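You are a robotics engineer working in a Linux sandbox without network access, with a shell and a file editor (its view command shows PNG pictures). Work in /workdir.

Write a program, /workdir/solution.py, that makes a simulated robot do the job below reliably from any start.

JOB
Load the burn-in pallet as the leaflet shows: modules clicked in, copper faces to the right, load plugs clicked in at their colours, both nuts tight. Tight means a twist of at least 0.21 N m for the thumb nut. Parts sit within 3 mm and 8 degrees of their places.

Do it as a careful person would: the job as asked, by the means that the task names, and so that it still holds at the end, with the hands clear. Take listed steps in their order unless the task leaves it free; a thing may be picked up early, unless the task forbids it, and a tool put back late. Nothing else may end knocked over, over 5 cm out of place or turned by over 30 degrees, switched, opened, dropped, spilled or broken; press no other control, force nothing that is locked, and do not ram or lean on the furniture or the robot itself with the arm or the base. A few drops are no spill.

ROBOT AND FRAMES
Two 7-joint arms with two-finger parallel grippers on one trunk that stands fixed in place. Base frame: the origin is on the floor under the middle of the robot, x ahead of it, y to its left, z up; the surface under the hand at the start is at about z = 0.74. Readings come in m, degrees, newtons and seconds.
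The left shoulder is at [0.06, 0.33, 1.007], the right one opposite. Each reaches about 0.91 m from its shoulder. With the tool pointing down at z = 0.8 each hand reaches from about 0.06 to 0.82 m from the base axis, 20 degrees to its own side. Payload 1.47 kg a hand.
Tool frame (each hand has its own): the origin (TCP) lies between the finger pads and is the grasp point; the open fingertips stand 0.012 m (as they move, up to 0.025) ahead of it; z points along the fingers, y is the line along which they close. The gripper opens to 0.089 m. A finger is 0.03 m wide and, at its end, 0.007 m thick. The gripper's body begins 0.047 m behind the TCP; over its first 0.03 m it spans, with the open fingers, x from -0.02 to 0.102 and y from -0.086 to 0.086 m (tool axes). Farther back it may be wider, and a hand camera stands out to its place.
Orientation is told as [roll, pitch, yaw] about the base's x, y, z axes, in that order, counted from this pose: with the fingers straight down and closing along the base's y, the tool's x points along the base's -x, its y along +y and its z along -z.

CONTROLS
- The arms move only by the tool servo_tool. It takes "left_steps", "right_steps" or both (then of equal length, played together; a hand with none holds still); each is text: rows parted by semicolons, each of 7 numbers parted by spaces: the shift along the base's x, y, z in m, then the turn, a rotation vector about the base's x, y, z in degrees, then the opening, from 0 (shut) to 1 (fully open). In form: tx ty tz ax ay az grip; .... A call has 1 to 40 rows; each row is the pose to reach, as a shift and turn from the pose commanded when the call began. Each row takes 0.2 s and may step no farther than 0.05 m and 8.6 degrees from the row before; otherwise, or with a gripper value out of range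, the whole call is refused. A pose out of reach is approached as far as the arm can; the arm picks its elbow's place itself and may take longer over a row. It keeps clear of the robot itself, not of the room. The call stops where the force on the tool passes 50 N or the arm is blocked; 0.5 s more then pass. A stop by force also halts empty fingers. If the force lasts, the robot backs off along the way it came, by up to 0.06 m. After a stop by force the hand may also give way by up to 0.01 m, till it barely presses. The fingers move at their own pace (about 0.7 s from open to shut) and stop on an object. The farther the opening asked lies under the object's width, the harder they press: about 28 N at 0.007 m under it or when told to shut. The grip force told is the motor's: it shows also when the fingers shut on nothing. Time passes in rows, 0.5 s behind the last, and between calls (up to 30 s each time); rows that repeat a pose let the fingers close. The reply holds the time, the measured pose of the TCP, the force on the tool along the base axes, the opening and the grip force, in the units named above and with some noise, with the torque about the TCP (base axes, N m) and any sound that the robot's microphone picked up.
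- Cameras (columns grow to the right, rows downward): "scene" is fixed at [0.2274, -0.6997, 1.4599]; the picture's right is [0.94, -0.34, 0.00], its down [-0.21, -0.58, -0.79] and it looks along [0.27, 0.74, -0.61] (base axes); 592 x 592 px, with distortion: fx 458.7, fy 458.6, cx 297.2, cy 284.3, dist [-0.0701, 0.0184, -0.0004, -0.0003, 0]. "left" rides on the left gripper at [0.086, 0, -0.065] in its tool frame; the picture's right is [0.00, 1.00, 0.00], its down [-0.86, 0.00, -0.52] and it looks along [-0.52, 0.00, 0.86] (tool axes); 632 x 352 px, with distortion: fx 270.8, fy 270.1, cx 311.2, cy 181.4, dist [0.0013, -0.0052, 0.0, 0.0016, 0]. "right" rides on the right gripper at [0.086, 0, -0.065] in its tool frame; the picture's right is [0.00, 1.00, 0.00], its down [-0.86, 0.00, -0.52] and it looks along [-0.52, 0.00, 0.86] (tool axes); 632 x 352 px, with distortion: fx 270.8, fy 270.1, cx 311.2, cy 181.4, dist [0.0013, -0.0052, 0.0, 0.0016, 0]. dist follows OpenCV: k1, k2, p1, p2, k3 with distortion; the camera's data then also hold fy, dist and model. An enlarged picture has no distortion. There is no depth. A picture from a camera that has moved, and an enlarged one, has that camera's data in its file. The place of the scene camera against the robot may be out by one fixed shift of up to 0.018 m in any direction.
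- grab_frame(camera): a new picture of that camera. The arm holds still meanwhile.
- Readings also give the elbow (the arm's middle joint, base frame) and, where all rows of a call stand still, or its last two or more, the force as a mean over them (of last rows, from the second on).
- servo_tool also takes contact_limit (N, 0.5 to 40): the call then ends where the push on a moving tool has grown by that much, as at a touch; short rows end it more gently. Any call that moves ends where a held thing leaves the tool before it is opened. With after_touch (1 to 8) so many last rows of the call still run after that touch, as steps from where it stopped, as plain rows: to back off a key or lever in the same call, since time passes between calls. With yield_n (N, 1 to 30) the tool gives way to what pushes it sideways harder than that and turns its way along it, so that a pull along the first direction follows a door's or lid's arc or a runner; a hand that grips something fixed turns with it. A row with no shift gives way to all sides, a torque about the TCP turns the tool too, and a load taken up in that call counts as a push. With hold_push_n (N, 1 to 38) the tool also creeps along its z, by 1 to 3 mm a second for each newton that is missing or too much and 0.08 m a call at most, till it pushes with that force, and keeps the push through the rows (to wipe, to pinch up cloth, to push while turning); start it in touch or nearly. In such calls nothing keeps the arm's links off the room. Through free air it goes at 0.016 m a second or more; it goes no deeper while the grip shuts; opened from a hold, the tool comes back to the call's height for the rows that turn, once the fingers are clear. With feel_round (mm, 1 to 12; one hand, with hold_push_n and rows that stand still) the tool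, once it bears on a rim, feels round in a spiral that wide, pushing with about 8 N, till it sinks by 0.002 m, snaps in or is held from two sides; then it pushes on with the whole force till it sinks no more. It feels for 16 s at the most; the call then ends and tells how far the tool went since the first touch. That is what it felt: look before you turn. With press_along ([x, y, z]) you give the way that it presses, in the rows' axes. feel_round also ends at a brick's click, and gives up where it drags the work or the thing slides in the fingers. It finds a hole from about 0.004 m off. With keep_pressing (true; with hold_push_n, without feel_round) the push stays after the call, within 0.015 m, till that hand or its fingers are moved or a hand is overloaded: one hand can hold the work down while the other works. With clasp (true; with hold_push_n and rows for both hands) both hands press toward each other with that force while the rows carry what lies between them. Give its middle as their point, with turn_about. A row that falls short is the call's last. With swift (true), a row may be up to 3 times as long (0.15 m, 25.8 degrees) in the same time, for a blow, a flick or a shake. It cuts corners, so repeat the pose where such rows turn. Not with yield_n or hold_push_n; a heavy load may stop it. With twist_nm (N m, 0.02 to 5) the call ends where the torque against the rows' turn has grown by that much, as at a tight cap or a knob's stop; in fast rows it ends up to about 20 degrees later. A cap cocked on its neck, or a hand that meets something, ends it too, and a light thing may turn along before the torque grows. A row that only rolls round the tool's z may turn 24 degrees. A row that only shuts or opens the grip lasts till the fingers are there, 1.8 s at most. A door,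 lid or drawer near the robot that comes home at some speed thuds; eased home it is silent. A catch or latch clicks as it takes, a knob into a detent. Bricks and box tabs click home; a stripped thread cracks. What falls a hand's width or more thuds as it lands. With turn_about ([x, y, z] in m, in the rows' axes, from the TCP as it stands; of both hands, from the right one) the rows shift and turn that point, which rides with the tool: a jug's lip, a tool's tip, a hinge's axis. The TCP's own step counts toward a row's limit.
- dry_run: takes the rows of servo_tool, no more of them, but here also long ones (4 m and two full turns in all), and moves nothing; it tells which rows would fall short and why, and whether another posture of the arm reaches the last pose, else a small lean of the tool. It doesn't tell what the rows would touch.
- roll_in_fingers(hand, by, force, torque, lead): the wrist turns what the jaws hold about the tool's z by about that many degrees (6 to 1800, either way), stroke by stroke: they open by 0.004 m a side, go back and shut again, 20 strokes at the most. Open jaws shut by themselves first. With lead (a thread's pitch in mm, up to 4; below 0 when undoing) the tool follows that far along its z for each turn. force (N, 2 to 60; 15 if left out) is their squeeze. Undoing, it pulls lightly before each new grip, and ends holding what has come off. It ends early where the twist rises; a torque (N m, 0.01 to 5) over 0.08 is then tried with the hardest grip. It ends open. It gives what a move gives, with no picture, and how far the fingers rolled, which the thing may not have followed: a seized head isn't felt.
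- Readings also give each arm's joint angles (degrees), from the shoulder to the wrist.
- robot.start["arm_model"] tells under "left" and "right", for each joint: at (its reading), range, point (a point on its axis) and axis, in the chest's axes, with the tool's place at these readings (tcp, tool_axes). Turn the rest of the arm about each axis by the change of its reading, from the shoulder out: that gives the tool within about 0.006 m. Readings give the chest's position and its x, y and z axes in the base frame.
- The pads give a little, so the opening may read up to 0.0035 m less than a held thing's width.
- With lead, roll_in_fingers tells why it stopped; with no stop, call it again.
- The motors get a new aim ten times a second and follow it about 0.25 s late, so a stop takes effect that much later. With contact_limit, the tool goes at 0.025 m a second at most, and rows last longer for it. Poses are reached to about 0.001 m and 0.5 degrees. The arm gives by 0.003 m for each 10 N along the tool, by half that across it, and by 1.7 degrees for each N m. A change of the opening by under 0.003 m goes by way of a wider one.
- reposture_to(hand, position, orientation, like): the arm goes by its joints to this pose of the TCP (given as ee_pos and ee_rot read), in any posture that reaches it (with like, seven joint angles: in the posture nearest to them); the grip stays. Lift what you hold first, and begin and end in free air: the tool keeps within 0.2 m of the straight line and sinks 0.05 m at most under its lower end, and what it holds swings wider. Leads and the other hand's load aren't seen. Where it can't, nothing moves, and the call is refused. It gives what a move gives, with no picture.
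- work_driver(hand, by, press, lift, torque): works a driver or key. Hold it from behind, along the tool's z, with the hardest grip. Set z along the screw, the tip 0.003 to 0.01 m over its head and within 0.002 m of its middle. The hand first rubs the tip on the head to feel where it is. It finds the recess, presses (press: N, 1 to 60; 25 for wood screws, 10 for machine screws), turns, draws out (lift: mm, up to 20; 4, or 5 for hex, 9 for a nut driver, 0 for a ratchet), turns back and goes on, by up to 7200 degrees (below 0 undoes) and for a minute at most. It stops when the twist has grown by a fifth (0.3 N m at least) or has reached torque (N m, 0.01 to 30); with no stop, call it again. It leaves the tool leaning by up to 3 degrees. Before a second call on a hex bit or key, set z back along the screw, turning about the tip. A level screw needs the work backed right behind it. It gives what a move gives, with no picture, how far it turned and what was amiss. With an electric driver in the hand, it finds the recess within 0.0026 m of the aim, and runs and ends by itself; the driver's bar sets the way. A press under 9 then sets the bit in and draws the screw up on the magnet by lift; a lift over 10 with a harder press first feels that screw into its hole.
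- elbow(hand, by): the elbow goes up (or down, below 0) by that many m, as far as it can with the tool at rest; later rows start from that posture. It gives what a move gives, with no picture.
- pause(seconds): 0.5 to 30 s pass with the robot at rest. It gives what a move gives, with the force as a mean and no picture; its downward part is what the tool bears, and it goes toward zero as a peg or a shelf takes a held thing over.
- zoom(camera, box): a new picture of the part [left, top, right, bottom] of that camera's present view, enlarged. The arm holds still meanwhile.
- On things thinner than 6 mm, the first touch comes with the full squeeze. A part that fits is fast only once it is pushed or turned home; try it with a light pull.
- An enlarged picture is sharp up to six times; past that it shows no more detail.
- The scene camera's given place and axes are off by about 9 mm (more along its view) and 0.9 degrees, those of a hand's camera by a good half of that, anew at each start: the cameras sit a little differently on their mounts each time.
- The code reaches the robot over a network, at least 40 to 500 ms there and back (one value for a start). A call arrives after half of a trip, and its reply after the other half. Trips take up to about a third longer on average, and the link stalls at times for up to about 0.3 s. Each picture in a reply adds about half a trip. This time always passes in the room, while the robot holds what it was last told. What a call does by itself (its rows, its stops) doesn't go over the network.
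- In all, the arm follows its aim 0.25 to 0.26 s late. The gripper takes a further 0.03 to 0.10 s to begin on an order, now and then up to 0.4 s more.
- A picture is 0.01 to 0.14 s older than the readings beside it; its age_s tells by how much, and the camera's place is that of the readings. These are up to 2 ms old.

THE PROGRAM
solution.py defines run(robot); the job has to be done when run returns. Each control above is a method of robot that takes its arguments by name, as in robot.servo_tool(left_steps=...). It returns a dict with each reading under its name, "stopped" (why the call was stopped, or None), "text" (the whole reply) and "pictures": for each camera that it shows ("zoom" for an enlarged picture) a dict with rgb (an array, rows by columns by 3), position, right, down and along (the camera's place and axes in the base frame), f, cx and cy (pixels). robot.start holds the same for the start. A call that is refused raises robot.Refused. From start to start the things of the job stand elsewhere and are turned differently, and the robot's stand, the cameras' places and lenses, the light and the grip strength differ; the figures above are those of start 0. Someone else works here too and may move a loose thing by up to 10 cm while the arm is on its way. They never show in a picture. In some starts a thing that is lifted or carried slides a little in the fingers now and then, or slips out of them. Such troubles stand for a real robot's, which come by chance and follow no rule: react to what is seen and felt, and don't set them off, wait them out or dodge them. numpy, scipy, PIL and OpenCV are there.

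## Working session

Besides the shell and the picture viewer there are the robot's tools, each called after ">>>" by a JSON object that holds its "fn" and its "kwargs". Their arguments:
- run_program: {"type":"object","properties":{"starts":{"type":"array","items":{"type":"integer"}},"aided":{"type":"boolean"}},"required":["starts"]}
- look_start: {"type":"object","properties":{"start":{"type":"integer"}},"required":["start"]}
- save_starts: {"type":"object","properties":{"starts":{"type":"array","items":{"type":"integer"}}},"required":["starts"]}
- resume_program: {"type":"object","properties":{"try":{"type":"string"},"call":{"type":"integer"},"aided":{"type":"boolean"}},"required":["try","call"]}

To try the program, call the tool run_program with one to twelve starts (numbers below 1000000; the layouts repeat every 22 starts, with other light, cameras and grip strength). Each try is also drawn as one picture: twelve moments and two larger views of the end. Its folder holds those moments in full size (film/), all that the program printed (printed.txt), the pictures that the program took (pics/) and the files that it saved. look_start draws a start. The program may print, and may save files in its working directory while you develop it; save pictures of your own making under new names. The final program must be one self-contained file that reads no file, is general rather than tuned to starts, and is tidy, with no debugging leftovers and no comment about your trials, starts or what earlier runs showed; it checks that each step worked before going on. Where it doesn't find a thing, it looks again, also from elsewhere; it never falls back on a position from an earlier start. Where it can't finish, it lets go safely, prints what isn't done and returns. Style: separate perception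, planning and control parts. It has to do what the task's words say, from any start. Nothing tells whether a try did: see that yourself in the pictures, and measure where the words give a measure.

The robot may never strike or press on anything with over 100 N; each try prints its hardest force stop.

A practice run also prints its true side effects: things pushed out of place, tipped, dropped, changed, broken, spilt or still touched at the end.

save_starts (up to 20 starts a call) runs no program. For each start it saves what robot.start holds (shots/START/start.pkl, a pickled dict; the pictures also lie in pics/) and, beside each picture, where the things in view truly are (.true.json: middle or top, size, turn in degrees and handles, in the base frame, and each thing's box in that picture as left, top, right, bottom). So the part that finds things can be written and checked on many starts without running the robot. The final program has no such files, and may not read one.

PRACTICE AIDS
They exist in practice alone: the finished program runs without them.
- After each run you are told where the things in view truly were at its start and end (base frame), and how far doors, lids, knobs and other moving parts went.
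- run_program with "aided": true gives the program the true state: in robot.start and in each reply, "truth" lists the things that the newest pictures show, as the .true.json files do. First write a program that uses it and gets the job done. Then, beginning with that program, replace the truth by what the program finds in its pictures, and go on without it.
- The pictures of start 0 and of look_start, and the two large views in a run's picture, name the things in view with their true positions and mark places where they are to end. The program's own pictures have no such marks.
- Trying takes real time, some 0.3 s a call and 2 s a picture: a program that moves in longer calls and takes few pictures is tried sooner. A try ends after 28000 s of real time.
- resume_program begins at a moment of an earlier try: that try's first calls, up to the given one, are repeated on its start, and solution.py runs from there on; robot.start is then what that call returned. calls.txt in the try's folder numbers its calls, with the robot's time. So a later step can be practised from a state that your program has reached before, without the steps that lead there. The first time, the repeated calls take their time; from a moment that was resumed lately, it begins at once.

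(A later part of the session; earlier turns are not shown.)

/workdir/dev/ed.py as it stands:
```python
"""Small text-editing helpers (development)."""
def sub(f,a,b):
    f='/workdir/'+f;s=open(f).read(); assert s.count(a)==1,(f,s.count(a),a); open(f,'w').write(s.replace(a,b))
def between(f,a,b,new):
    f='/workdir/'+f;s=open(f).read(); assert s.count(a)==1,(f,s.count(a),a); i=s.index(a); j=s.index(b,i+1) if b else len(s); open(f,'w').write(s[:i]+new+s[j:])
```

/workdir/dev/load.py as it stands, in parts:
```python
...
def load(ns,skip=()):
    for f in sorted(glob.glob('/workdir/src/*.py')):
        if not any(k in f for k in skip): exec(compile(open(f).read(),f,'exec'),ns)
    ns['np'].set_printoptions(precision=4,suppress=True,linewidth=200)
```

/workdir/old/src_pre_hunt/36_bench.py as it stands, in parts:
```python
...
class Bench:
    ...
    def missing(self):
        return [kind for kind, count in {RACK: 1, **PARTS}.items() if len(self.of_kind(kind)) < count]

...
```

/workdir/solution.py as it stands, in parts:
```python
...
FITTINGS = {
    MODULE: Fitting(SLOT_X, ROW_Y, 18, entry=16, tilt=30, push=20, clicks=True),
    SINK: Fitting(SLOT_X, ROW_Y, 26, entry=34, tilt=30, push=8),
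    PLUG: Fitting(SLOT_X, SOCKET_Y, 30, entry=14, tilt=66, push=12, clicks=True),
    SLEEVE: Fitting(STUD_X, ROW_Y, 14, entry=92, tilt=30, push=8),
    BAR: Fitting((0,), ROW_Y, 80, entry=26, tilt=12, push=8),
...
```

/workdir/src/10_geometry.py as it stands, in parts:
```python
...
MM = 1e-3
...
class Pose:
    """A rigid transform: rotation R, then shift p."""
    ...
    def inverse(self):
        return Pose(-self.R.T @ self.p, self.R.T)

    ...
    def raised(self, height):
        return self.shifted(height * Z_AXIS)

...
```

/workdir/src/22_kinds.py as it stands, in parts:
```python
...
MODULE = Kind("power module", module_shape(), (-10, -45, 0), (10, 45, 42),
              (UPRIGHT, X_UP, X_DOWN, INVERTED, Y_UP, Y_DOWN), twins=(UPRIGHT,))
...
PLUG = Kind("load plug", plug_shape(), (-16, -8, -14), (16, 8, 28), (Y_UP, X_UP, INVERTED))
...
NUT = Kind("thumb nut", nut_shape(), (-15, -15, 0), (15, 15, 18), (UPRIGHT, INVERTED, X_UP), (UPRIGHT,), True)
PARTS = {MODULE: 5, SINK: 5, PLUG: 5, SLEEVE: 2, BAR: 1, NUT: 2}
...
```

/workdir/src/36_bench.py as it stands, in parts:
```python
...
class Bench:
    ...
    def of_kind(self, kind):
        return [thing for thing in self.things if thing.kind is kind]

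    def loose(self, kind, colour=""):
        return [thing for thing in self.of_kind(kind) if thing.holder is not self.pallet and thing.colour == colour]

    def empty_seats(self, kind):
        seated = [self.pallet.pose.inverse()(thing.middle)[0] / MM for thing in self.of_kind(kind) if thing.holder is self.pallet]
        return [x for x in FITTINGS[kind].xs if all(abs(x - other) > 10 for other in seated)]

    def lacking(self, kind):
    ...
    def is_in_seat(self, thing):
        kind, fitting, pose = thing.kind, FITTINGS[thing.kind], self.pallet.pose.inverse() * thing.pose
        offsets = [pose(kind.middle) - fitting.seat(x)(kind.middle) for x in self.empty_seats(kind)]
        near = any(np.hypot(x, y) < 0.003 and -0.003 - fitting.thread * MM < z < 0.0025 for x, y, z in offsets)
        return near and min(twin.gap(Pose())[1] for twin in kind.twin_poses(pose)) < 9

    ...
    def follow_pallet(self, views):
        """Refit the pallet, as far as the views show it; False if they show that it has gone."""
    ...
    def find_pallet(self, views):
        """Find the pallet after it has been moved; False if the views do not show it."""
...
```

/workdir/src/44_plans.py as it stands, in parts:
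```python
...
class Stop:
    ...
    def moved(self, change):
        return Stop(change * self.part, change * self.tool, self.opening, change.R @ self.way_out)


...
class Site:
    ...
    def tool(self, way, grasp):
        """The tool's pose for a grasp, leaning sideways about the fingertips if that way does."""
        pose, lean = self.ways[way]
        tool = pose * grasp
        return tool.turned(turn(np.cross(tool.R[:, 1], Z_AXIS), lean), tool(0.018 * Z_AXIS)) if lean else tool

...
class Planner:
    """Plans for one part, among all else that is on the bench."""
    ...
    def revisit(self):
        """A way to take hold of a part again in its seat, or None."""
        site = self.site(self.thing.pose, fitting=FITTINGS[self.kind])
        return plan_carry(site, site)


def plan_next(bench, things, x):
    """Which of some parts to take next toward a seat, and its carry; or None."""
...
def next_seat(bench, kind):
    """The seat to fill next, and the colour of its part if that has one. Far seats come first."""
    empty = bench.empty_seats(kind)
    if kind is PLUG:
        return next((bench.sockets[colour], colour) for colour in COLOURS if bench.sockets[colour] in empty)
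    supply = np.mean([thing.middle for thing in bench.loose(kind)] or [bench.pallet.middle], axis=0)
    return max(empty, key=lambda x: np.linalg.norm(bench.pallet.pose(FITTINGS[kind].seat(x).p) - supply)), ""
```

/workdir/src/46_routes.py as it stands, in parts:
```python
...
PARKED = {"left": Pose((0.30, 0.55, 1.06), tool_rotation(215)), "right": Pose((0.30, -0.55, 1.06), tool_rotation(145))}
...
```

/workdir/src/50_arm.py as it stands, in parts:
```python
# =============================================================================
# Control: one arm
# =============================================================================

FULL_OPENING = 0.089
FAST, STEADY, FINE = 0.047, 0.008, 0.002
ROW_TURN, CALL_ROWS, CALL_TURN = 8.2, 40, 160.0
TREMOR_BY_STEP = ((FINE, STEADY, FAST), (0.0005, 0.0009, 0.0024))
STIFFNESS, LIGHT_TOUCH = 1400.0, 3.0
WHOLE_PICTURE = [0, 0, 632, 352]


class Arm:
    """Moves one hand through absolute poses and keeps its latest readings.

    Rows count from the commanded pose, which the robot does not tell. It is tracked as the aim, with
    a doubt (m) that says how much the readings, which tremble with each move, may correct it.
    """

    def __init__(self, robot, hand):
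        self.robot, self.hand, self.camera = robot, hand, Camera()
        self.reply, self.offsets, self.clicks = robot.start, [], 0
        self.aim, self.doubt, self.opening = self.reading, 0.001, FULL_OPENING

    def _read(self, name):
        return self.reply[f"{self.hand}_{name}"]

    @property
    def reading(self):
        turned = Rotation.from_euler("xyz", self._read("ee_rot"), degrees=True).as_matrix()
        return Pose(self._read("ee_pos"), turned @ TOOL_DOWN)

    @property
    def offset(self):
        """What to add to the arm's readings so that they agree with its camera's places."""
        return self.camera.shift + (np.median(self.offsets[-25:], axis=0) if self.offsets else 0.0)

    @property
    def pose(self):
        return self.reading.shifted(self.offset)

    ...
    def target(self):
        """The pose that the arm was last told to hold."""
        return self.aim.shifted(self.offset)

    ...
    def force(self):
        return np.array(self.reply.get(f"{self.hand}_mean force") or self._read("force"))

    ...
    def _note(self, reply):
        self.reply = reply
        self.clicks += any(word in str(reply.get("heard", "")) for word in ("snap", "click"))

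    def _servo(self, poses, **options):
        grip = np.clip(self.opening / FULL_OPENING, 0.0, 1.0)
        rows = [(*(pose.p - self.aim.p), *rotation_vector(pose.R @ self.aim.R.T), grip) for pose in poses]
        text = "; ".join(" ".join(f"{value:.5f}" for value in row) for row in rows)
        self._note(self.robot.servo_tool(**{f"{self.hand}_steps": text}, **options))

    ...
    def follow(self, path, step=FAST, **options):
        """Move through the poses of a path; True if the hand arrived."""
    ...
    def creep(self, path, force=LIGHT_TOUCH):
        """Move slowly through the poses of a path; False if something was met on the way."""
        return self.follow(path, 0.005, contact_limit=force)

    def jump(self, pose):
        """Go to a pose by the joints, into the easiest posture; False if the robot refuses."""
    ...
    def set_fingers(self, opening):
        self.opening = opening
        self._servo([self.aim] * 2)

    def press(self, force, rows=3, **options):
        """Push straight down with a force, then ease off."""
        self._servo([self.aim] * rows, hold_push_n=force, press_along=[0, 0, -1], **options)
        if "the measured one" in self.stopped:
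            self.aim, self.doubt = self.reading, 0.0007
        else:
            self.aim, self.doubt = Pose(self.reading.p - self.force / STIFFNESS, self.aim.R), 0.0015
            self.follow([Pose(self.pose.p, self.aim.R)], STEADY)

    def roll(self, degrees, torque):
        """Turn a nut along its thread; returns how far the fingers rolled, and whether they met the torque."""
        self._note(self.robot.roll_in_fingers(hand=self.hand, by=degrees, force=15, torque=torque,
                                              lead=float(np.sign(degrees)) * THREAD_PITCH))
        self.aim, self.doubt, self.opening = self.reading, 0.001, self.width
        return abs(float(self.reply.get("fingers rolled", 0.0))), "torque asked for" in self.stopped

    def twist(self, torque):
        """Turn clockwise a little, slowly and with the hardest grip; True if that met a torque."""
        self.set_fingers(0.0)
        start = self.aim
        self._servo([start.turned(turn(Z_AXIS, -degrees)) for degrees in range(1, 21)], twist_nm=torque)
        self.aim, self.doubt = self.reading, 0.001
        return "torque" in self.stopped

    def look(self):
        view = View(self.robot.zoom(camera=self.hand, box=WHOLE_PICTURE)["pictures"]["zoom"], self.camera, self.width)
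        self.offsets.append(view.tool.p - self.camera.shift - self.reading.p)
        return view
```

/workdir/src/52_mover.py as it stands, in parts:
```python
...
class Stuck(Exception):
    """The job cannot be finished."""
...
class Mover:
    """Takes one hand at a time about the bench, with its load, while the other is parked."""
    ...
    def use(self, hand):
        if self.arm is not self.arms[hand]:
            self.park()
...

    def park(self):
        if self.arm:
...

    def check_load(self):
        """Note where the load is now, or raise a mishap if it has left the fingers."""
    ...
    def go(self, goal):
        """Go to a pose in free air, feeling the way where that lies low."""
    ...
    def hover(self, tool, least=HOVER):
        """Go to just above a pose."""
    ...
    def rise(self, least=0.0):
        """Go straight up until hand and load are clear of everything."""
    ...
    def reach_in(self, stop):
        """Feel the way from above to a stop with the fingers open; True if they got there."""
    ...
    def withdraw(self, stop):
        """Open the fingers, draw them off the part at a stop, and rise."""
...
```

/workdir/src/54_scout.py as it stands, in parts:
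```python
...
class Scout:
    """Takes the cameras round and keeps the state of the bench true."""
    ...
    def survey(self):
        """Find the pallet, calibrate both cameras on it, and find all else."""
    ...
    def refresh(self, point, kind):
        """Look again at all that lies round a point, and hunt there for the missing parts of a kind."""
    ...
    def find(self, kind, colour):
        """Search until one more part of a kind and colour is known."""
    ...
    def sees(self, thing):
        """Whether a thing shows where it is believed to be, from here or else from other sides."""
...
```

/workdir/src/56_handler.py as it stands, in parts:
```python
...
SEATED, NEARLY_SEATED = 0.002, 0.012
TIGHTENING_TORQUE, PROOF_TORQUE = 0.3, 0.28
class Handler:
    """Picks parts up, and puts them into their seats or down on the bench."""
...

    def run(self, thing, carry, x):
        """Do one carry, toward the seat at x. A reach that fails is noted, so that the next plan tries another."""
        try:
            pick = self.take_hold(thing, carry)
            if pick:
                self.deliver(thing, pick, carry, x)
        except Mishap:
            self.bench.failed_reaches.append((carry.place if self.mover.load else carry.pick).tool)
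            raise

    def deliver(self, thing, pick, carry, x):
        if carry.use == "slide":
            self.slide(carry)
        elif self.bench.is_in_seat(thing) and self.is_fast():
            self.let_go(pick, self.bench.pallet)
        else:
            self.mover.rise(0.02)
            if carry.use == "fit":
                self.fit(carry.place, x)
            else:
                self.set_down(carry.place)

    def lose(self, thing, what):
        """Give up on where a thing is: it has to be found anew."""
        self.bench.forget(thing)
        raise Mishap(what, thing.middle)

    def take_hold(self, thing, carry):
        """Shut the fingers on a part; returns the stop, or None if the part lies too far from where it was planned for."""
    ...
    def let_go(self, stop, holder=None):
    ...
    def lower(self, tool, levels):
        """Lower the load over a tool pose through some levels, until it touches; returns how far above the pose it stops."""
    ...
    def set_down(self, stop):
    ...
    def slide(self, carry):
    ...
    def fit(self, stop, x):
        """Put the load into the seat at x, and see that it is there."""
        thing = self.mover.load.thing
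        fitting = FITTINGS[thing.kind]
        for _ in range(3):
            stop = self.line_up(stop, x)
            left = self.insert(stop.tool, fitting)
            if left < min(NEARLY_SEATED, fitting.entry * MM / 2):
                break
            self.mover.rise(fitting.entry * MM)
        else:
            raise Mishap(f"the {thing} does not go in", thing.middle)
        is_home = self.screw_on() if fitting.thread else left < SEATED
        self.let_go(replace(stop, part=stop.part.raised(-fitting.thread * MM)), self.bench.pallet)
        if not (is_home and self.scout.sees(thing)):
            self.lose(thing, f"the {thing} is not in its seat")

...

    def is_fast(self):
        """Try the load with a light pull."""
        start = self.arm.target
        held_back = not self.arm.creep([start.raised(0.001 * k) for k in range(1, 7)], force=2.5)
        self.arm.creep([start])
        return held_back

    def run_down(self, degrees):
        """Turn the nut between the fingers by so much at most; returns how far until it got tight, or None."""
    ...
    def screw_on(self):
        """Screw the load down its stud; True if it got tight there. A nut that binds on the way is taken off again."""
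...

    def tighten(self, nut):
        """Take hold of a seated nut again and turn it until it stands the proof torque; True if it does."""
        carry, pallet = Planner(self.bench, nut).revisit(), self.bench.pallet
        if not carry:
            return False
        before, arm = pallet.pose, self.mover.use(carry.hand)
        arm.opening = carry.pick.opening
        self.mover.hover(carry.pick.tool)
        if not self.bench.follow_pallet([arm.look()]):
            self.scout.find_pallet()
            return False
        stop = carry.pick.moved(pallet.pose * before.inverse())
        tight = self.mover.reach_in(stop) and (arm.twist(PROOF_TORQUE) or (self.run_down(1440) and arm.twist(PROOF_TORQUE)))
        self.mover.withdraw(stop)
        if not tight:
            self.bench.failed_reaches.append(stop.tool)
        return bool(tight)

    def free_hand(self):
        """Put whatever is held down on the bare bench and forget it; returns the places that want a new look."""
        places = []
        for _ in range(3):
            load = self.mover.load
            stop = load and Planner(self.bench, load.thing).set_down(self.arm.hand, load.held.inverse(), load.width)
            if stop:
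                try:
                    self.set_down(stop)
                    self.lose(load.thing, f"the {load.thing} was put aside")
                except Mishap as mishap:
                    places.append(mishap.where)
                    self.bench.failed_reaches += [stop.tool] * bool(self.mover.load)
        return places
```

```bash
cd /workdir; sed -n 150,195p runs/017_start4/log.txt | cut -c1-300; echo; sed -n 528,550p runs/017_start5/log.txt | cut -c1-300; sed -n 125,140p runs/007_start22/log.txt | cut -c1-250; cat runs/017_start1/printed.txt | head
```

```text
  #99 263s servo l n13 contact=3.0 [428.5 391.4 824.9] [-0.1, -0.3, -160.0] F [ 0.4 -0.4  0.4] w35.8 q [ 15  -3 -24 147  -2  36  12] 
  #100 zoom l
  = confirm power module True views 1 match 0.75 d[-0.7 -0.3  0. ] r[0.  0.  0.2] truth-est [ 0.1 -0.2  0.6] yaw 110.0 tilt 0 cpu0.1
  #101 267s servo l n12 contact=3.0 [427.  390.5 779.9] [0.3, 0.0, -159.5] F [-0.3  0.   0.1] w35.8 q  
  #102 268s servo l n2  [427.  390.5 779.9] [0.3, 0.1, -159.6] F [-0.1 -0.2 -0. ] w19.8 q  
  #103 zoom l
  = squared_by_pads actual d[ 0.  -0.5  0.1] r[ 0.3 -0.2  0.1] kept d[0.  0.  0.1] r[ 0.  -0.2  0. ] cpu0.0
  #104 270s servo l n4  [426.5 391.2 798.2] [0.3, 0.0, -159.5] F [-0.1  0.1 -0.6] w19.8 q  
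> fit Stop(P(609.9 104.5 797.9 y-1.6 t0.0) o36 L0) 0
  #105 276s servo l n24  [568.9 170.2 899.7] [-0.3, -0.1, 44.9] F [ 0.7 -0.2 -1. ] w19.8 q [  31   16  -15  108    5   55 -121] 
  #106 278s servo l n7  [610.  103.8 900.2] [-0.1, 0.0, -1.7] F [ 0.1  0.  -0.3] w19.8 q  
  #107 282s servo l n15 contact=3.0 [610.2 102.6 832.3] [-0.1, 0.0, -1.6] F [-0.5 -0.3 -1.9] w19.8 q [  27   32   -6   95    4   52 -161] 
  #108 zoom l
  = look_at_load power module truth-est [-0.3 -0.7 -5.9] yaw -92.0 tilt 1 cpu0.0
  = follow_pallet True d[ 0.7 -0.1  0. ] r[0. 0. 0.] sup 0.78 n 598
  #109 285s servo l n16 contact=3.0 [610.3 104.2 814. ] [-0.1, 0.0, -1.6] F [ 1.  -0.8  0.1] w19.8 q [  27   33   -5   96    4   50 -162] ["stopped in row 9 (left hand): the force on the tool changed by as much as was asked; the commanded pose now lies on the row's line"]
  #110 293s servo l n3 hold_pu=20 feel_ro=4 [610.9 104.  803.5] [-0.2, 0.5, -2.2] F [-1.4 -0.   6.7] w19.8 q  ['the left tool went since the first touch: [0.0004, 0.0003, -0.0059]', 'heard: snap', 'stopped in row 3 (left hand): it sank and bears again, or is held from two sides; the commanded pose i
  #111 294s servo l n5 contact=3.0 [610.9 104.  803.5] [-0.2, 0.5, -2.2] F [-1.2  0.   0.5] w19.8 q  ["stopped in row 3 (left hand): the force on the tool changed by as much as was asked; the commanded pose now lies on the row's line"]
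  #112 311s servo l n3 hold_pu=20 feel_ro=4 [610.1 104.4 803. ] [-0.2, -1.9, -1.8] F [ 0.1 -0.1  7.2] w19.8 q  ['the left tool went since the first touch: [-0.0009, 0.0004, -0.0005]']
  #113 312s servo l n1  [610.1 104.3 803. ] [0.0, -1.9, -1.8] F [ 8.2 -2.   0.5] w19.8 q  
  #114 314s servo l n5 contact=3.0 [610.2 104.3 803. ] [0.0, -1.9, -1.8] F [-0.3  0.1 -0.9] w19.8 q  ["stopped in row 3 (left hand): the force on the tool changed by as much as was asked; the commanded pose now lies on the row's line"]
  = insert False off [-0.2 -0.6  5.1] clicks 3 cpu0.1
  #115 316s servo l n6  [609.  103.9 832.3] [0.0, -1.9, -1.8] F [-0.3  0.2 -0.6] w19.8 q  ['heard: pop']
  #116 318s servo l n5  [609.7 105.3 901.6] [-0.1, -0.2, -1.4] F [ 0.2 -0.5 -1.1] w19.8 q  
  #117 321s servo l n15 contact=3.0 [611.9 103.6 832.1] [-0.1, -0.2, -1.4] F [-0.5 -0.2 -0.5] w19.8 q [  22   32    0   95    0   52 -159] 
  #118 zoom l
  = look_at_load power module truth-est [-1.  -0.2 -4.8] yaw -91.0 tilt 1 cpu0.0
  = follow_pallet True d[-0.   0.3  0. ] r[ 0.  0. -0.] sup 0.78 n 594
  #119 325s servo l n16 contact=3.0 [611.5 104.5 813. ] [-0.1, -0.2, -1.4] F [-0.1 -0.5 -1.8] w19.8 q [  23   33   -2   96    1   49 -160] ["stopped in row 9 (left hand): the force on the tool changed by as much as was asked; the commanded pose now lies on the row's line"]
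  #120 328s servo l n3 hold_pu=20 feel_ro=4 [610.8 103.5 803. ] [0.2, -0.6, -1.4] F [-2.3  0.4  6.1] w19.8 q  ['the left tool went since the first touch: [-0.0004, -0.0004, -0.0054]', 'heard: snap', 'stopped in row 3 (left hand): it sank and bears again, or is held from two sides; the commanded pose
  #121 330s servo l n5 contact=3.0 [610.9 103.5 803.1] [0.2, -0.5, -1.4] F [0.6 0.2 0.3] w19.8 q  ["stopped in row 3 (left hand): the force on the tool changed by as much as was asked; the commanded pose now lies on the row's line"]
  #122 347s servo l n3 hold_pu=20 feel_ro=4 [611.4 103.9 802.1] [0.0, 1.0, -1.4] F [ 0.1 -0.   7.2] w19.8 q  ['the left tool went since the first touch: [0.0003, 0.0006, -0.001]']
  #123 348s servo l n1  [611.2 104.1 802.4] [0.0, 0.7, -1.2] F [10.  -3.4 -3. ] w19.8 q  
  #124 350s servo l n5 contact=3.0 [611.2 104.1 802.5] [0.1, 0.6, -1.2] F [ 1.1  0.6 -0.3] w19.8 q  ["stopped in row 4 (left hand): the force on the tool changed by as much as was asked; the commanded pose now lies on the row's line"]
  = insert False off [0.3 0.5 4.6] clicks 4 cpu0.1
  #125 352s servo l n6  [611.2 103.6 833.9] [0.1, 0.6, -1.1] F [ 0.2  0.6 -2. ] w19.8 q  ['heard: pop']
  #126 354s servo l n5  [612.3 105.2 899.3] [0.1, 0.6, -1.6] F [-0.1 -0.3 -0.6] w19.8 q  
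  #127 358s servo l n15 contact=3.0 [610.6 104.8 831. ] [0.1, 0.6, -1.6] F [ 0.4 -1.2 -0.5] w19.8 q [  20   32    2   94   -1   53 -158] 
  #128 zoom l
  = look_at_load power module truth-est [-1.1 -0.3 -3.6] yaw -92.0 tilt 1 cpu0.0
  = follow_pallet True d[-0.2 -0.1  0. ] r[ 0.  0. -0.] sup 0.80 n 599
  #129 361s servo l n16 contact=3.0 [610.8 104.3 810.4] [-0.2, 0.1, -1.6] F [ 2.   0.8 -4.1] w19.8 q [  21   34    0   96    0   49 -159] ["stopped in row 11 (left hand): the force on the tool changed by as much as was asked; the commanded pose now lies on the row's lin"]
  #130 366s servo l n3 hold_pu=20 feel_ro=4 [611.8 103.6 801.5] [-0.1, 1.5, -1.7] F [-2.1  0.3  7.4] w19.8 q  ['the left tool went since the first touch: [0.0009, -0.0002, -0.006]', 'heard: snap', 'stopped in row 3 (left hand): it sank and bears again, or is held from two sides; the commanded pose i
  = insert True off [0.6 1.3 3.6] clicks 5 cpu0.0
  #131 367s servo l n2  [611.8 103.6 801.6] [-0.1, 1.5, -1.7] F [-0.1  0.1  0.2] w36.1 q  
  #132 369s servo l n7  [612.  104.5 842. ] [-0.1, 1.5, -1.7] F [ 0.2 -0.4 -0.1] w36.3 q  

  #321 766s servo r n2  [ 546.  -258.9  770.9] [-0.3, -39.9, 88.9] F [0. 0. 0.] w31.9 q  
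  #322 zoom r
  = squared_by_pads actual d[-0.1 -0.1 -0.2] r[-0.3 -0.1  0. ] kept d[-0.1  0.  -0.2] r[ 0.  -0.1  0. ] cpu0.0
  #323 768s servo r n4  [ 546.4 -259.6  790.9] [-0.4, -39.8, 88.9] F [-0.3 -0.2 -0.5] w31.9 q  
> fit Stop(P(516.8 91.6 800.9 y178.6 t50.0) o38 L0) -104
  #324 774s servo r n25  [515.7  91.1 915. ] [-0.2, 49.9, 178.8] F [-0.1  0.1 -0.5] w31.9 q [ 31  20  22 112 -80  44 112] 
  #325 778s servo r n17 contact=3.0 [516.5  91.6 838. ] [-0.3, 49.9, 178.7] F [-0.2  0.1  0.4] w31.9 q [ 34  29  19 111 -90  44 123] 
  #326 zoom r
  = look_at_load white load plug truth-est [-0.   0.1  0.2] yaw 89.0 tilt 1 cpu0.0
  = follow_pallet True d[-0.2 -0.6  0. ] r[0.  0.  0.1] sup 0.76 n 502
  #327 782s servo r n16 contact=3.0 [517.2  91.1 801.6] [-0.1, 50.1, 178.8] F [ 1.4 -0.9  1.5] w31.9 q [ 34  34  19 110 -96  46 128] ["stopped in row 15 (right hand): the force on the tool changed by as much as was asked; the commanded pose now lies on the row's li"]
  #328 784s servo r n8 hold_pu=12 [517.2  91.2 800.3] [0.3, 50.6, 178.9] F [-3.  -5.9 10.5] w31.9 q  ['heard: snap']
  #329 785s servo r n2  [516.2  89.6 801.5] [-0.8, 50.4, 178.6] F [ 5.6  6.2 -2.4] w31.9 q  ['heard: pop']
  = insert True off [ 1.7 -0.5  0.6] clicks 3 cpu0.0
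  #330 787s servo r n2  [516.2  89.8 801.3] [-0.8, 50.4, 178.6] F [0.  0.2 0.2] w38.0 q  
  #331 789s servo r n7  [514.3  87.4 846.6] [-0.5, 49.9, 178.3] F [-0.9 -0.6  0.3] w38.0 q  
  #332 zoom r
  = shows white load plug True views 1 match 0.98 d[-1.2 -0.5  0. ] r[0.  0.  1.2] truth-est [1.3 0.1 1.2] yaw 90.0 tilt 0 cpu0.1
== ADVANCE sleeve call 332 t 789 real 1224 cpu 89
  = plan_next 150 cpu1.8
> run sleeve@P(428.2 261.2 739.8 y0.0 t0.0) Carry(fit right w22 c0.6 Stop(P(427.1 260.1 804.4 y-135.0 t10.0) o38 L0) Stop(P(617.1 -166.9 818.4 y-91.3 t10.0) o38 L0)) 150
> take_hold sleeve@P(428.2 261.2 739.8 y0.0 t0.0) Carry(fit right w22 c0.6 Stop(P(427.1 260.1 804.4 y-135.0 t10.0) o38 L0) Stop(P(617.1 -166.9 818.4 y-91.3 t10.0) o38 L0))
  #333 794s servo r n15  [425.6 257.8 891.9] [0.1, 10.3, -134.6] F [-0.3 -1.   0.3] w38.0 q [ 31  49  44  72 -39  62  32] 
rel            r 170.7 [287.   97.2  72.8] [0.3, 0.1, -179.8] F [0.0, 0.2, 0.2] T [-0.01, -0.04, 0.02] w 0.016 28.4 
rel            r 172.1 [287.4  97.3 183.4] [0.0, -0.2, -179.9] F [-0.4, 0.7, 0.3] T [0.03, 0.0, -0.01] w 0.016 28.1 
move           r 175.2 [103.  -57.8 172.8] [0.3, 0.0, -90.8] F [0.4, 0.0, -0.2] T [-0.01, 0.03, -0.01] w 0.016 27.7 
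move           r 176.8 [104.4 -59.   81.1] [-0.2, 0.0, -90.5] F [1.1, 0.5, -0.4] T [-0.02, -0.01, 0.03] w 0.016 27.6 
go             r 178.2 [104.9 -57.8  80.8] [-0.2, 0.0, -90.5] F [0.8, 0.3, 0.3] T [-0.01, 0.0, 0.0] w 0.016 28.1 
  fix          r 179.1 [105.3 -58.6  81.5] [0.3, 0.2, -91.0] F [0.5, 0.0, -0.4] T [0.01, -0.03, 0.0] w 0.016 28.5 
plug 1 0 0     r 180.6 [104.8 -57.4  74.2] [0.4, 0.3, -91.0] F [-1.8, 0.0, 3.1] T [-0.03, 0.02, -0.01] w 0.016 28.1 ['stopped in row 4 (right hand): the force on the tool changed by as much as was asked; the commanded pose now l']
rel            r 181.7 [105.8 -57.6  87.4] [0.3, 0.2, -91.0] F [-1.0, -0.1, -1.3] T [0.0, 0.0, 0.03] w 0.016 28.3 
go             r 182.8 [106.2 -58.   82.1] [-0.2, 0.0, -90.5] F [-0.1, 0.0, -0.5] T [-0.01, 0.01, -0.01] w 0.016 27.6 
  fix          r 183.7 [105.3 -58.3  80.8] [0.1, -0.4, -91.0] F [0.2, -0.3, -0.9] T [-0.02, 0.0, -0.02] w 0.016 28.1 
plug 2 0 0     r 185.6 [106.  -58.   60.2] [0.0, -0.1, -91.1] F [0.9, -0.5, -2.0] T [0.06, -0.04, 0.03] w 0.016 28.4 ['heard: snap', 'stopped in row 6 (right hand): the force on the tool changed by as much as was asked; the commanded pose now l']
rel            r 186.8 [105.2 -57.5  76.6] [0.4, -0.3, -91.0] F [0.3, -0.1, -0.7] T [0.01, 0.03, 0.0] w 0.016 28.2 ['heard: pop']
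go             r 187.9 [102.5 -59.   81.9] [-0.2, 0.3, -90.7] F [0.0, -0.4, -0.5] T [0.01, 0.01, -0.01] w 0.016 27.6 
  fix          r 188.8 [103.1 -57.5  80.8] [0.0, -0.2, -90.6] F [0.0, -0.6, -0.3] T [0.01, -0.01, 0.01] w 0.016 27.9 
plug -1 0 0    r 190.1 [103.2 -58.1  74.1] [0.0, -0.1, -90.6] F [0.8, -0.2, 1.1] T [-0.01, 0.03, 0.0] w 0.016 28.0 ['stopped in row 3 (right hand): the force on the tool changed by as much as was asked; the commanded pose now l']
rel            r 191.2 [104.2 -57.8  90.4] [0.0, -0.1, -90.7] F [-0.4, -0.5, -0.5] T [0.0, -0.02, 0.02] w 0.016 27.7 
The pallet is loaded.
```

```bash
cd /workdir/dev; cat > /tmp/q.py <<'EOF'
import glob,pickle,collections
for d in sorted(glob.glob('/workdir/runs/01[4-7]*')):
    f=open(d+'/replies.pkl','rb');C=[]
    try:
        while True: C.append(pickle.load(f))
    except Exception: pass
    print(d[-10:],collections.Counter((n,str(r.get('heard'))) for _,n,k,r in C if r.get('heard')))
    print('    zoom keys',[list(r) for _,n,k,r in C if n=='zoom'][0])
    for i,(k,n,kw,r) in enumerate(C):
        if 'snap' in str(r.get('heard')):
            h='left' if 'left_steps' in kw else 'right'
            if d[-10:-7]=='017' : print('   ',k,'hold' if 'hold_push_n' in kw else 'creep',r[h+'_force'],round(r[h+'_gripper_width']*1e3),r[h+'_ee_pos'][2],'->',C[i+1][3].get(h+'_ee_pos',[0,0,0])[2])
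EOF
python3 /tmp/q.py; grep -c is_fast ../runs/01[4-7]*/log.txt
```

```text
../runs/014_start16/log.txt:0
../runs/014_start4/log.txt:0
../runs/015_start3/log.txt:0
../runs/015_start4/log.txt:0
../runs/016_start0/log.txt:0
../runs/016_start3/log.txt:0
../runs/017_start0/log.txt:0
../runs/017_start1/log.txt:0
../runs/017_start2/log.txt:0
../runs/017_start3/log.txt:0
../runs/017_start4/log.txt:0
../runs/017_start5/log.txt:0Traceback (most recent call last):
  File "/tmp/q.py", line 3, in <module>
    f=open(d+'/replies.pkl','rb');C=[]
FileNotFoundError: [Errno 2] No such file or directory: '/workdir/runs/014_start16/replies.pkl'
```

```bash
cd /workdir/dev; sed -i 's/01\[4-7\]\*/01[6-7]*/' /tmp/q.py; python3 /tmp/q.py
```

```text
016_start0 Counter({('servo_tool', 'snap'): 2})
    zoom keys ['stopped', 'text', '0.98 times; it has an f, cx and cy of its own', 'truth']
016_start3 Counter({('servo_tool', 'snap'): 3})
    zoom keys ['stopped', 'text', '0.98 times; it has an f, cx and cy of its own', 'truth']
017_start0 Counter({('servo_tool', 'snap'): 10})
    zoom keys ['stopped', 'text', '0.98 times; it has an f, cx and cy of its own', 'truth']
    58 hold [-0.4, 0.2, -1.1] 20 0.7997 -> 0.7997
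    73 hold [0.0, 0.4, -0.8] 20 0.7976 -> 0.7975
    88 hold [-1.1, 0.6, 1.8] 20 0.7973 -> 0.7974
    103 hold [0.6, -0.6, -2.5] 20 0.7981 -> 0.798
    119 hold [1.2, 0.9, 0.0] 20 0.7999 -> 0.7999
    206 creep [-1.4, -0.3, -1.0] 32 0.7993 -> 0.8003
    235 creep [0.6, -2.0, 0.0] 32 0.8005 -> 0.801
    266 creep [-0.8, -0.3, -1.0] 32 0.8025 -> 0.8039
    297 creep [0.6, -0.4, -3.0] 32 0.8002 -> 0.8012
    314 creep [-0.6, -0.3, -0.7] 32 0.8024 -> 0.8037
017_start1 Counter({('servo_tool', 'snap'): 10, ('servo_tool', 'pop'): 1})
    zoom keys ['stopped', 'text', '0.98 times; it has an f, cx and cy of its own', 'truth']
    58 hold [0.6, 1.2, 1.2] 20 0.7988 -> 0.7988
    75 hold [-0.8, -1.0, -0.1] 20 0.8029 -> 0.8029
    90 hold [-0.3, 0.7, 0.2] 20 0.7959 -> 0.7959
    105 hold [1.2, 2.0, -0.4] 20 0.7978 -> 0.7978
    121 hold [1.3, 1.0, 1.5] 20 0.7987 -> 0.7986
    208 creep [0.6, 1.7, -2.2] 32 0.8001 -> 0.8001
    222 creep [0.7, 1.4, -2.6] 32 0.8012 -> 0.8021
    251 creep [-0.8, 0.6, -2.2] 32 0.8004 -> 0.8013
    267 creep [-0.8, 2.8, -1.6] 16 0.8006 -> 0.8014
    281 creep [0.9, 0.8, -0.9] 16 0.8009 -> 0.802
017_start2 Counter({('servo_tool', 'snap'): 10})
    zoom keys ['stopped', 'text', '0.98 times; it has an f, cx and cy of its own', 'truth']
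    58 hold [-0.2, 0.7, 0.9] 20 0.7988 -> 0.7988
    75 hold [-0.2, -0.5, -0.1] 20 0.7988 -> 0.7988
    92 hold [0.4, -0.5, 0.2] 20 0.7981 -> 0.7981
    111 hold [-0.1, 0.0, -0.3] 20 0.7985 -> 0.7985
    130 hold [1.4, -0.1, 0.7] 20 0.8028 -> 0.8027
    232 hold [1.5, -0.7, 0.1] 32 0.8006 -> 0.8006
    249 creep [0.1, -0.8, -1.2] 16 0.7996 -> 0.8006
    263 creep [-0.6, -0.9, -2.3] 16 0.8005 -> 0.8016
    290 creep [1.2, 1.5, -0.8] 32 0.8005 -> 0.8016
    321 hold [-3.5, 2.4, 11.7] 32 0.8003 -> 0.8005
017_start3 Counter({('servo_tool', 'snap'): 10})
    zoom keys ['stopped', 'text', '0.98 times; it has an f, cx and cy of its own', 'truth']
    58 hold [2.3, -0.6, -0.8] 20 0.8002 -> 0.8001
    73 hold [0.7, 1.0, 0.6] 20 0.7983 -> 0.7983
    89 hold [0.3, 0.2, 0.1] 20 0.8043 -> 0.8043
    106 hold [-0.2, 1.2, 0.2] 20 0.7978 -> 0.7978
    123 hold [1.0, 0.1, -1.0] 20 0.7993 -> 0.7993
    209 creep [-2.5, -1.6, -0.8] 32 0.7995 -> 0.8004
    223 creep [0.8, -2.1, -1.2] 32 0.8034 -> 0.8043
    238 creep [0.9, 0.1, -1.5] 32 0.8014 -> 0.8024
    257 creep [1.5, 0.0, -2.8] 32 0.8002 -> 0.801
    274 creep [0.7, 1.4, -0.6] 32 0.8018 -> 0.8028
017_start4 Counter({('servo_tool', 'snap'): 6, ('servo_tool', 'pop'): 2})
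    zoom keys ['stopped', 'text', '0.98 times; it has an f, cx and cy of its own', 'truth']
    58 hold [0.3, -0.6, -2.1] 20 0.8001 -> 0.8001
    94 hold [0.0, 0.6, -0.7] 20 0.7974 -> 0.7974
    110 hold [0.7, -0.6, -0.7] 20 0.8035 -> 0.8035
    120 hold [-1.5, -0.2, 0.0] 20 0.803 -> 0.8031
    130 hold [0.7, 0.8, -0.1] 20 0.8015 -> 0.8016
    157 hold [-0.6, -0.3, -0.6] 20 0.799 -> 0.799
017_start5 Counter({('servo_tool', 'snap'): 10, ('servo_tool', 'pop'): 1})
    zoom keys ['stopped', 'text', '0.98 times; it has an f, cx and cy of its own', 'truth']
    58 hold [-0.9, -0.1, 2.7] 20 0.7997 -> 0.7997
    75 hold [-0.2, 0.8, 0.0] 20 0.7984 -> 0.7984
    92 hold [-1.5, -0.3, -1.1] 20 0.7981 -> 0.7981
    107 hold [-0.4, -0.7, 0.0] 20 0.7979 -> 0.7979
    124 hold [-1.0, -0.4, 0.1] 20 0.8052 -> 0.8052
    228 creep [0.8, -0.3, -0.8] 32 0.8021 -> 0.8027
    261 creep [1.6, -0.8, -1.9] 32 0.8012 -> 0.8021
    279 creep [-0.4, -0.6, -1.3] 32 0.801 -> 0.8021
    311 creep [-0.9, -0.2, -1.3] 32 0.8019 -> 0.8031
    328 hold [-2.3, -7.3, 11.6] 32 0.8003 -> 0.8015
```

```bash
cd /workdir; cat > /tmp/e2.py <<'EOF'
import sys; sys.path.insert(0,'/workdir/dev')
from ed import *
sub('src/50_arm.py','''        self.reply = reply
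        self.clicks += any(word in str(reply.get("heard", "")) for word in ("snap", "click"))
''','''        """Keep a reply, and count the catches that were heard to take, less those heard to let go."""
        self.reply, heard = reply, str(reply.get("heard", ""))
        self.clicks += heard.count("snap") + heard.count("click") - heard.count("pop")
''')
between('src/50_arm.py','    def press(self','    def roll','''    def feel_round(self, force):
        """Feel for the way down past a rim, push on with a force, then ease off."""
        self._servo([self.aim] * 3, hold_push_n=force, press_along=[0, 0, -1], feel_round=4)
        if "the measured one" in self.stopped:
            self.aim, self.doubt = self.reading, 0.0007
        else:
            self.aim, self.doubt = Pose(self.reading.p - self.force / STIFFNESS, self.aim.R), 0.0015
            self.follow([Pose(self.pose.p, self.aim.R)], STEADY)

    def push(self, force):
        """Push down a short way, until a force is met."""
        self.creep([self.target.raised(-FINE * k) for k in range(1, 9)], force)

    def bear_down(self):
        """Change any pull on the load into a light push, so that opening the fingers does not lift it."""
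        self.follow([self.target.raised(min(self.force[2] - 1.5, 0.0) / STIFFNESS)], FINE / 2)

''')
between('src/56_handler.py','    def run(self','    def lose','''    def run(self, thing, carry, x):
        """Do one carry, toward the seat at x. A reach that fails is noted, so that the next plan tries another."""
        try:
            pick = self.take_hold(thing, carry)
            if pick:
                self.deliver(thing, pick, carry, x)
        except Mishap:
            self.bench.failed_reaches.append((carry.place if self.mover.load else carry.pick).tool)
            raise

    def deliver(self, thing, pick, carry, x):
        if carry.use == "slide":
            self.slide(carry)
        elif thing.kind is NUT and self.bench.is_in_seat(thing) and self.is_fast():
            self.let_go(pick, self.bench.pallet)
        else:
            self.mover.rise(0.02)
            if carry.use == "fit":
                self.fit(carry.place, x)
            else:
                self.set_down(carry.place)

''')
between('src/56_handler.py','        is_home = self.screw_on()','    def is_fast','''        if fitting.clicks:
            self.arm.bear_down()
        is_home = self.screw_on() if fitting.thread else left < SEATED
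        self.let_go(replace(stop, part=stop.part.raised(-fitting.thread * MM)), self.bench.pallet)
        if not (is_home and (fitting.clicks or self.scout.sees(thing))):
            self.lose(thing, f"the {thing} is not in its seat")

    def insert(self, tool, fitting):
        """Lower the load into its seat, feeling for the way in where it bears on a rim.

        Returns how far it stays above the seat: nothing once it has clicked, and all the way if it should have.
        """
        arm, clicks, entry = self.arm, self.arm.clicks, fitting.entry * MM
        steps = FINE * np.arange(3, -5, -1)
        levels = [*(level for level in entry + steps[:6] if level > steps[0]), *steps]
        left = self.lower(tool, levels)
        for _ in range(3):
            if arm.clicks > clicks or left < SEATED:
                break
            arm.feel_round(fitting.push)
            self.mover.check_load()
            before, left = left, arm.pose.p[2] - tool.p[2]
            if arm.clicks <= clicks and left > SEATED:
                left = self.lower(arm.target.raised(-left), levels)
            if left > before - 0.001:
                break
        if not fitting.clicks:
            return left
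        if arm.clicks <= clicks and left < SEATED:
            arm.push(fitting.push)
        return 0.0 if arm.clicks > clicks else entry

''')
between('src/56_handler.py','    def tighten(self, nut):','    def free_hand','''    def prove_tight(self):
        """Turn the nut between the fingers until it stands the proof torque; True if it does."""
        return self.arm.twist(PROOF_TORQUE) or (self.run_down(1440) is not None and self.arm.twist(PROOF_TORQUE))

    def push_home(self, fitting):
        """Push the part between the fingers down; True if it clicks."""
        arm, clicks = self.arm, self.arm.clicks
        arm.set_fingers(0.0)
        arm.push(fitting.push)
        arm.bear_down()
        return arm.clicks > clicks

    def secure(self, thing):
        """Take hold of a seated part again, and turn it tight or push it home; True if that worked."""
        carry, pallet = Planner(self.bench, thing).revisit(), self.bench.pallet
        if not carry:
            return False
        before, arm = pallet.pose, self.mover.use(carry.hand)
        arm.opening = carry.pick.opening
        self.mover.hover(carry.pick.tool)
        if not self.bench.follow_pallet([arm.look()]):
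            self.scout.find_pallet()
            return False
        stop = carry.pick.moved(pallet.pose * before.inverse())
        done = self.mover.reach_in(stop) and (self.prove_tight() if thing.kind is NUT else self.push_home(FITTINGS[thing.kind]))
        self.mover.withdraw(stop)
        self.bench.failed_reaches += [stop.tool] * (not done)
        return done

''')
sub('src/36_bench.py','''    def empty_seats(self, kind):
        seated = [self.pallet.pose.inverse()(thing.middle)[0] / MM for thing in self.of_kind(kind) if thing.holder is self.pallet]
        return [x for x in FITTINGS[kind].xs if all(abs(x - other) > 10 for other in seated)]
''','''    def seated(self, *kinds):
        return [thing for thing in self.things if thing.kind in kinds and thing.holder is self.pallet]

    def empty_seats(self, kind):
        taken = [self.pallet.pose.inverse()(thing.middle)[0] / MM for thing in self.seated(kind)]
        return [x for x in FITTINGS[kind].xs if all(abs(x - other) > 10 for other in taken)]
''')
open('/workdir/src/58_job.py','w').write('''# =============================================================================
# Control: the job
# =============================================================================

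SPARE_ATTEMPTS = 20


class Job:
    """The steps of the leaflet, in their order."""

    def __init__(self, robot):
        self.mover = Mover(robot)
        self.scout = Scout(self.mover)
        self.handler = Handler(self.mover, self.scout)
        self.doubts, self.tight = [], []

    @property
    def bench(self):
        return self.mover.bench

    @property
    def missing_clicks(self):
        """How many seated parts have been heard to come out of their catch again."""
        return len(self.bench.seated(MODULE, PLUG)) - sum(arm.clicks for arm in self.mover.arms.values())

    def do(self):
        for arm in self.mover.arms.values():
            arm.jump(PARKED[arm.hand])
        self.scout.survey()
        for kind in PARTS:
            self.load_all(kind)
            if kind is MODULE:
                self.click_in(MODULE)
        for nut in self.bench.seated(NUT):
            self.tight += [nut] * any(self.attempt(NUT, self.handler.secure, nut) for _ in range(4))
        self.click_in(PLUG)

    def attempt(self, kind, action, *arguments):
        """Do something with a kind of part, after clearing up any mishap before it; None if there is a new one."""
        try:
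            self.doubts += self.handler.free_hand()
            while self.doubts:
                self.scout.refresh(self.doubts.pop(), kind)
            return action(*arguments)
        except Mishap as mishap:
            print(f"Trouble: {mishap}.")
            self.doubts.append(mishap.where)
            return None

    def load_all(self, kind):
        for _ in range(2 * PARTS[kind] + SPARE_ATTEMPTS):
            if self.attempt(kind, self.advance, kind):
                return
        raise Stuck(f"a {kind.name} cannot be brought to its seat")

    def advance(self, kind):
        """Bring a part into the next seat, or nearer to it; True once all the seats are filled."""
        if not self.bench.empty_seats(kind):
            return True
        x, colour = next_seat(self.bench, kind)
        things = self.bench.loose(kind, colour)
        if not things:
            self.scout.find(kind, colour)
            return False
        plan = plan_next(self.bench, things, x)
        if not plan:
            self.handler.lose(things[0], f"the {things[0]} cannot be reached")
        self.handler.run(*plan, x)
        return False

    def click_in(self, kind):
        """Push the seated parts of a kind home once more, as long as a click is missing."""
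        for thing in 2 * self.bench.seated(kind)[::-1]:
            if self.missing_clicks > 0:
                self.attempt(kind, self.handler.secure, thing)

    def not_done(self):
        if not self.bench:
            return ["everything"]
        left = [f"{len(self.bench.empty_seats(kind))} x {kind.name}" for kind in PARTS if self.bench.empty_seats(kind)]
        return left + ["clicking a part in"] * (self.missing_clicks > 0) + ["tightening the nuts"] * (len(self.tight) < PARTS[NUT])

    def finish(self):
        self.handler.free_hand()
        self.mover.park()


def run(robot):
    job = Job(robot)
    try:
        job.do()
    except (Stuck, Mishap, robot.Refused) as trouble:
        print(f"Stopped: {trouble}.")
    job.finish()
    print(f"Not done: {', '.join(job.not_done())}." if job.not_done() else "The pallet is loaded.")
''')
EOF
python3 /tmp/e2.py; cat dev/load.py dev/p2.py dev/h1.py
```

```text
"""Executes the source parts into the importing module (development)."""
import os,glob
os.environ['OPENBLAS_NUM_THREADS']='1'
def load(ns,skip=()):
    for f in sorted(glob.glob('/workdir/src/*.py')):
        if not any(k in f for k in skip): exec(compile(open(f).read(),f,'exec'),ns)
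    ns['np'].set_printoptions(precision=4,suppress=True,linewidth=200)
from d import *
def next_seats(B,kind,done):
    f=FITTINGS[kind];xs=[x for x in f.xs if x not in done]
    if kind is PLUG:
        c=[c for c in COLOURS if B.sockets[c] not in done and any(t.colour==c for t in B.loose(PLUG))][0]
        return B.sockets[c],[t for t in B.loose(PLUG) if t.colour==c]
    things=B.loose(kind);m=np.mean([t.middle for t in things],axis=0)
    return max(xs,key=lambda x:np.linalg.norm((B.pallet.pose*f.seat(x)).p-m)),things
tot=0
for n in eval(sys.argv[1]):
    B=bench_of(n);print('layout',n,B.pallet.pose.p,round(B.pallet.pose.yaw));T0=time.time()
    for kind in PARTS:
        done=[];o=[]
        for it in range(12):
            if not B.loose(kind): break
            x,things=next_seats(B,kind,done);t0=time.time();r=plan_next(B,things,x)
            if not r: o.append('FAIL %s'%[t.middle.round(2) for t in things]);B.forget(things[0]);continue
            t,c=r;final=c.use=='fit'
            o.append('%s%s %.1f t%d/%d g%d/%d%s'%('' if final else c.use.upper()+' w%d '%round(c.width*1000),c.hand[0],c.cost,round(tilt_of(c.pick.tool.R))*np.sign(c.pick.tool.R[2,0]+1e-6),round(tilt_of(c.place.tool.R))*np.sign(c.place.tool.R[2,0]+1e-6),round((c.pick.opening-c.width)*500),round((c.place.opening-c.width)*500),' L%d'%c.pick.lean if c.pick.lean else '')+(' %.0fs'%(time.time()-t0) if time.time()-t0>2 else ''))
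            t.pose=c.place.part;t.holder=B.pallet if final else None
            if final: done.append(x)
        print('   ',kind.name.split()[-1],' | '.join(o))
    print('    time %.0f'%(time.time()-T0))
from r import *
def hunt(B,kind,colour,V,point,reach=.17):
    t0=time.time()
    low=cv2.erode(B.relief(0.,clutter=False),disc(3));up=B.relief(.004)
    H=Hunt(kind,colour,V,low,up,B.floor)
    ch=Chart(point[:2]-reach,point[:2]+reach,.004)
    n=len(H.tinted_points(ch))
    P=H.likely_poses(ch);t1=time.time();out=[]
    for p in P:
        t=Thing(kind,p,colour);c=B.covers(t);t.pose=fit_freely(kind,p,V,c)
        e,o=edge_support(kind.shape,t.pose,V,c),tone_support(kind.shape,t.pose,V,c,colour);out.append((e*o,e,o,t))
    print(kind.name,colour,'seeds',n,'t %.1f %.1f'%(t1-t0,time.time()-t1),' | '.join('%.2f*%.2f %s'%(e,o,np.int32(t.middle*1e3)) for m,e,o,t in sorted(out,key=lambda e:-e[0])[:5]))
    return sorted(out,key=lambda e:-e[0])
if __name__=='__main__':
    T=Try('017_start4');ims=[]
    for n,ks,kind,colour,pt in ((81,(74,),None,'',0),(204,(237,240,243),MODULE,'',(.49,.29)),(133,(136,139,145),MODULE,'',(.5,.3)),(204,(281,284,286),PLUG,'orange',(.72,-.29))):
        if not kind: continue
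        B=T.bench(n);V=[T.view(k) for k in ks]
        out=hunt(B,kind,colour,V,np.array(pt))
        ims+=[crop(v,out[0][3],size=66,scale=3,label='%.2f'%out[0][0]) for v in V]
        print(out[0][3].pose.R)
    save(ims,3)
```

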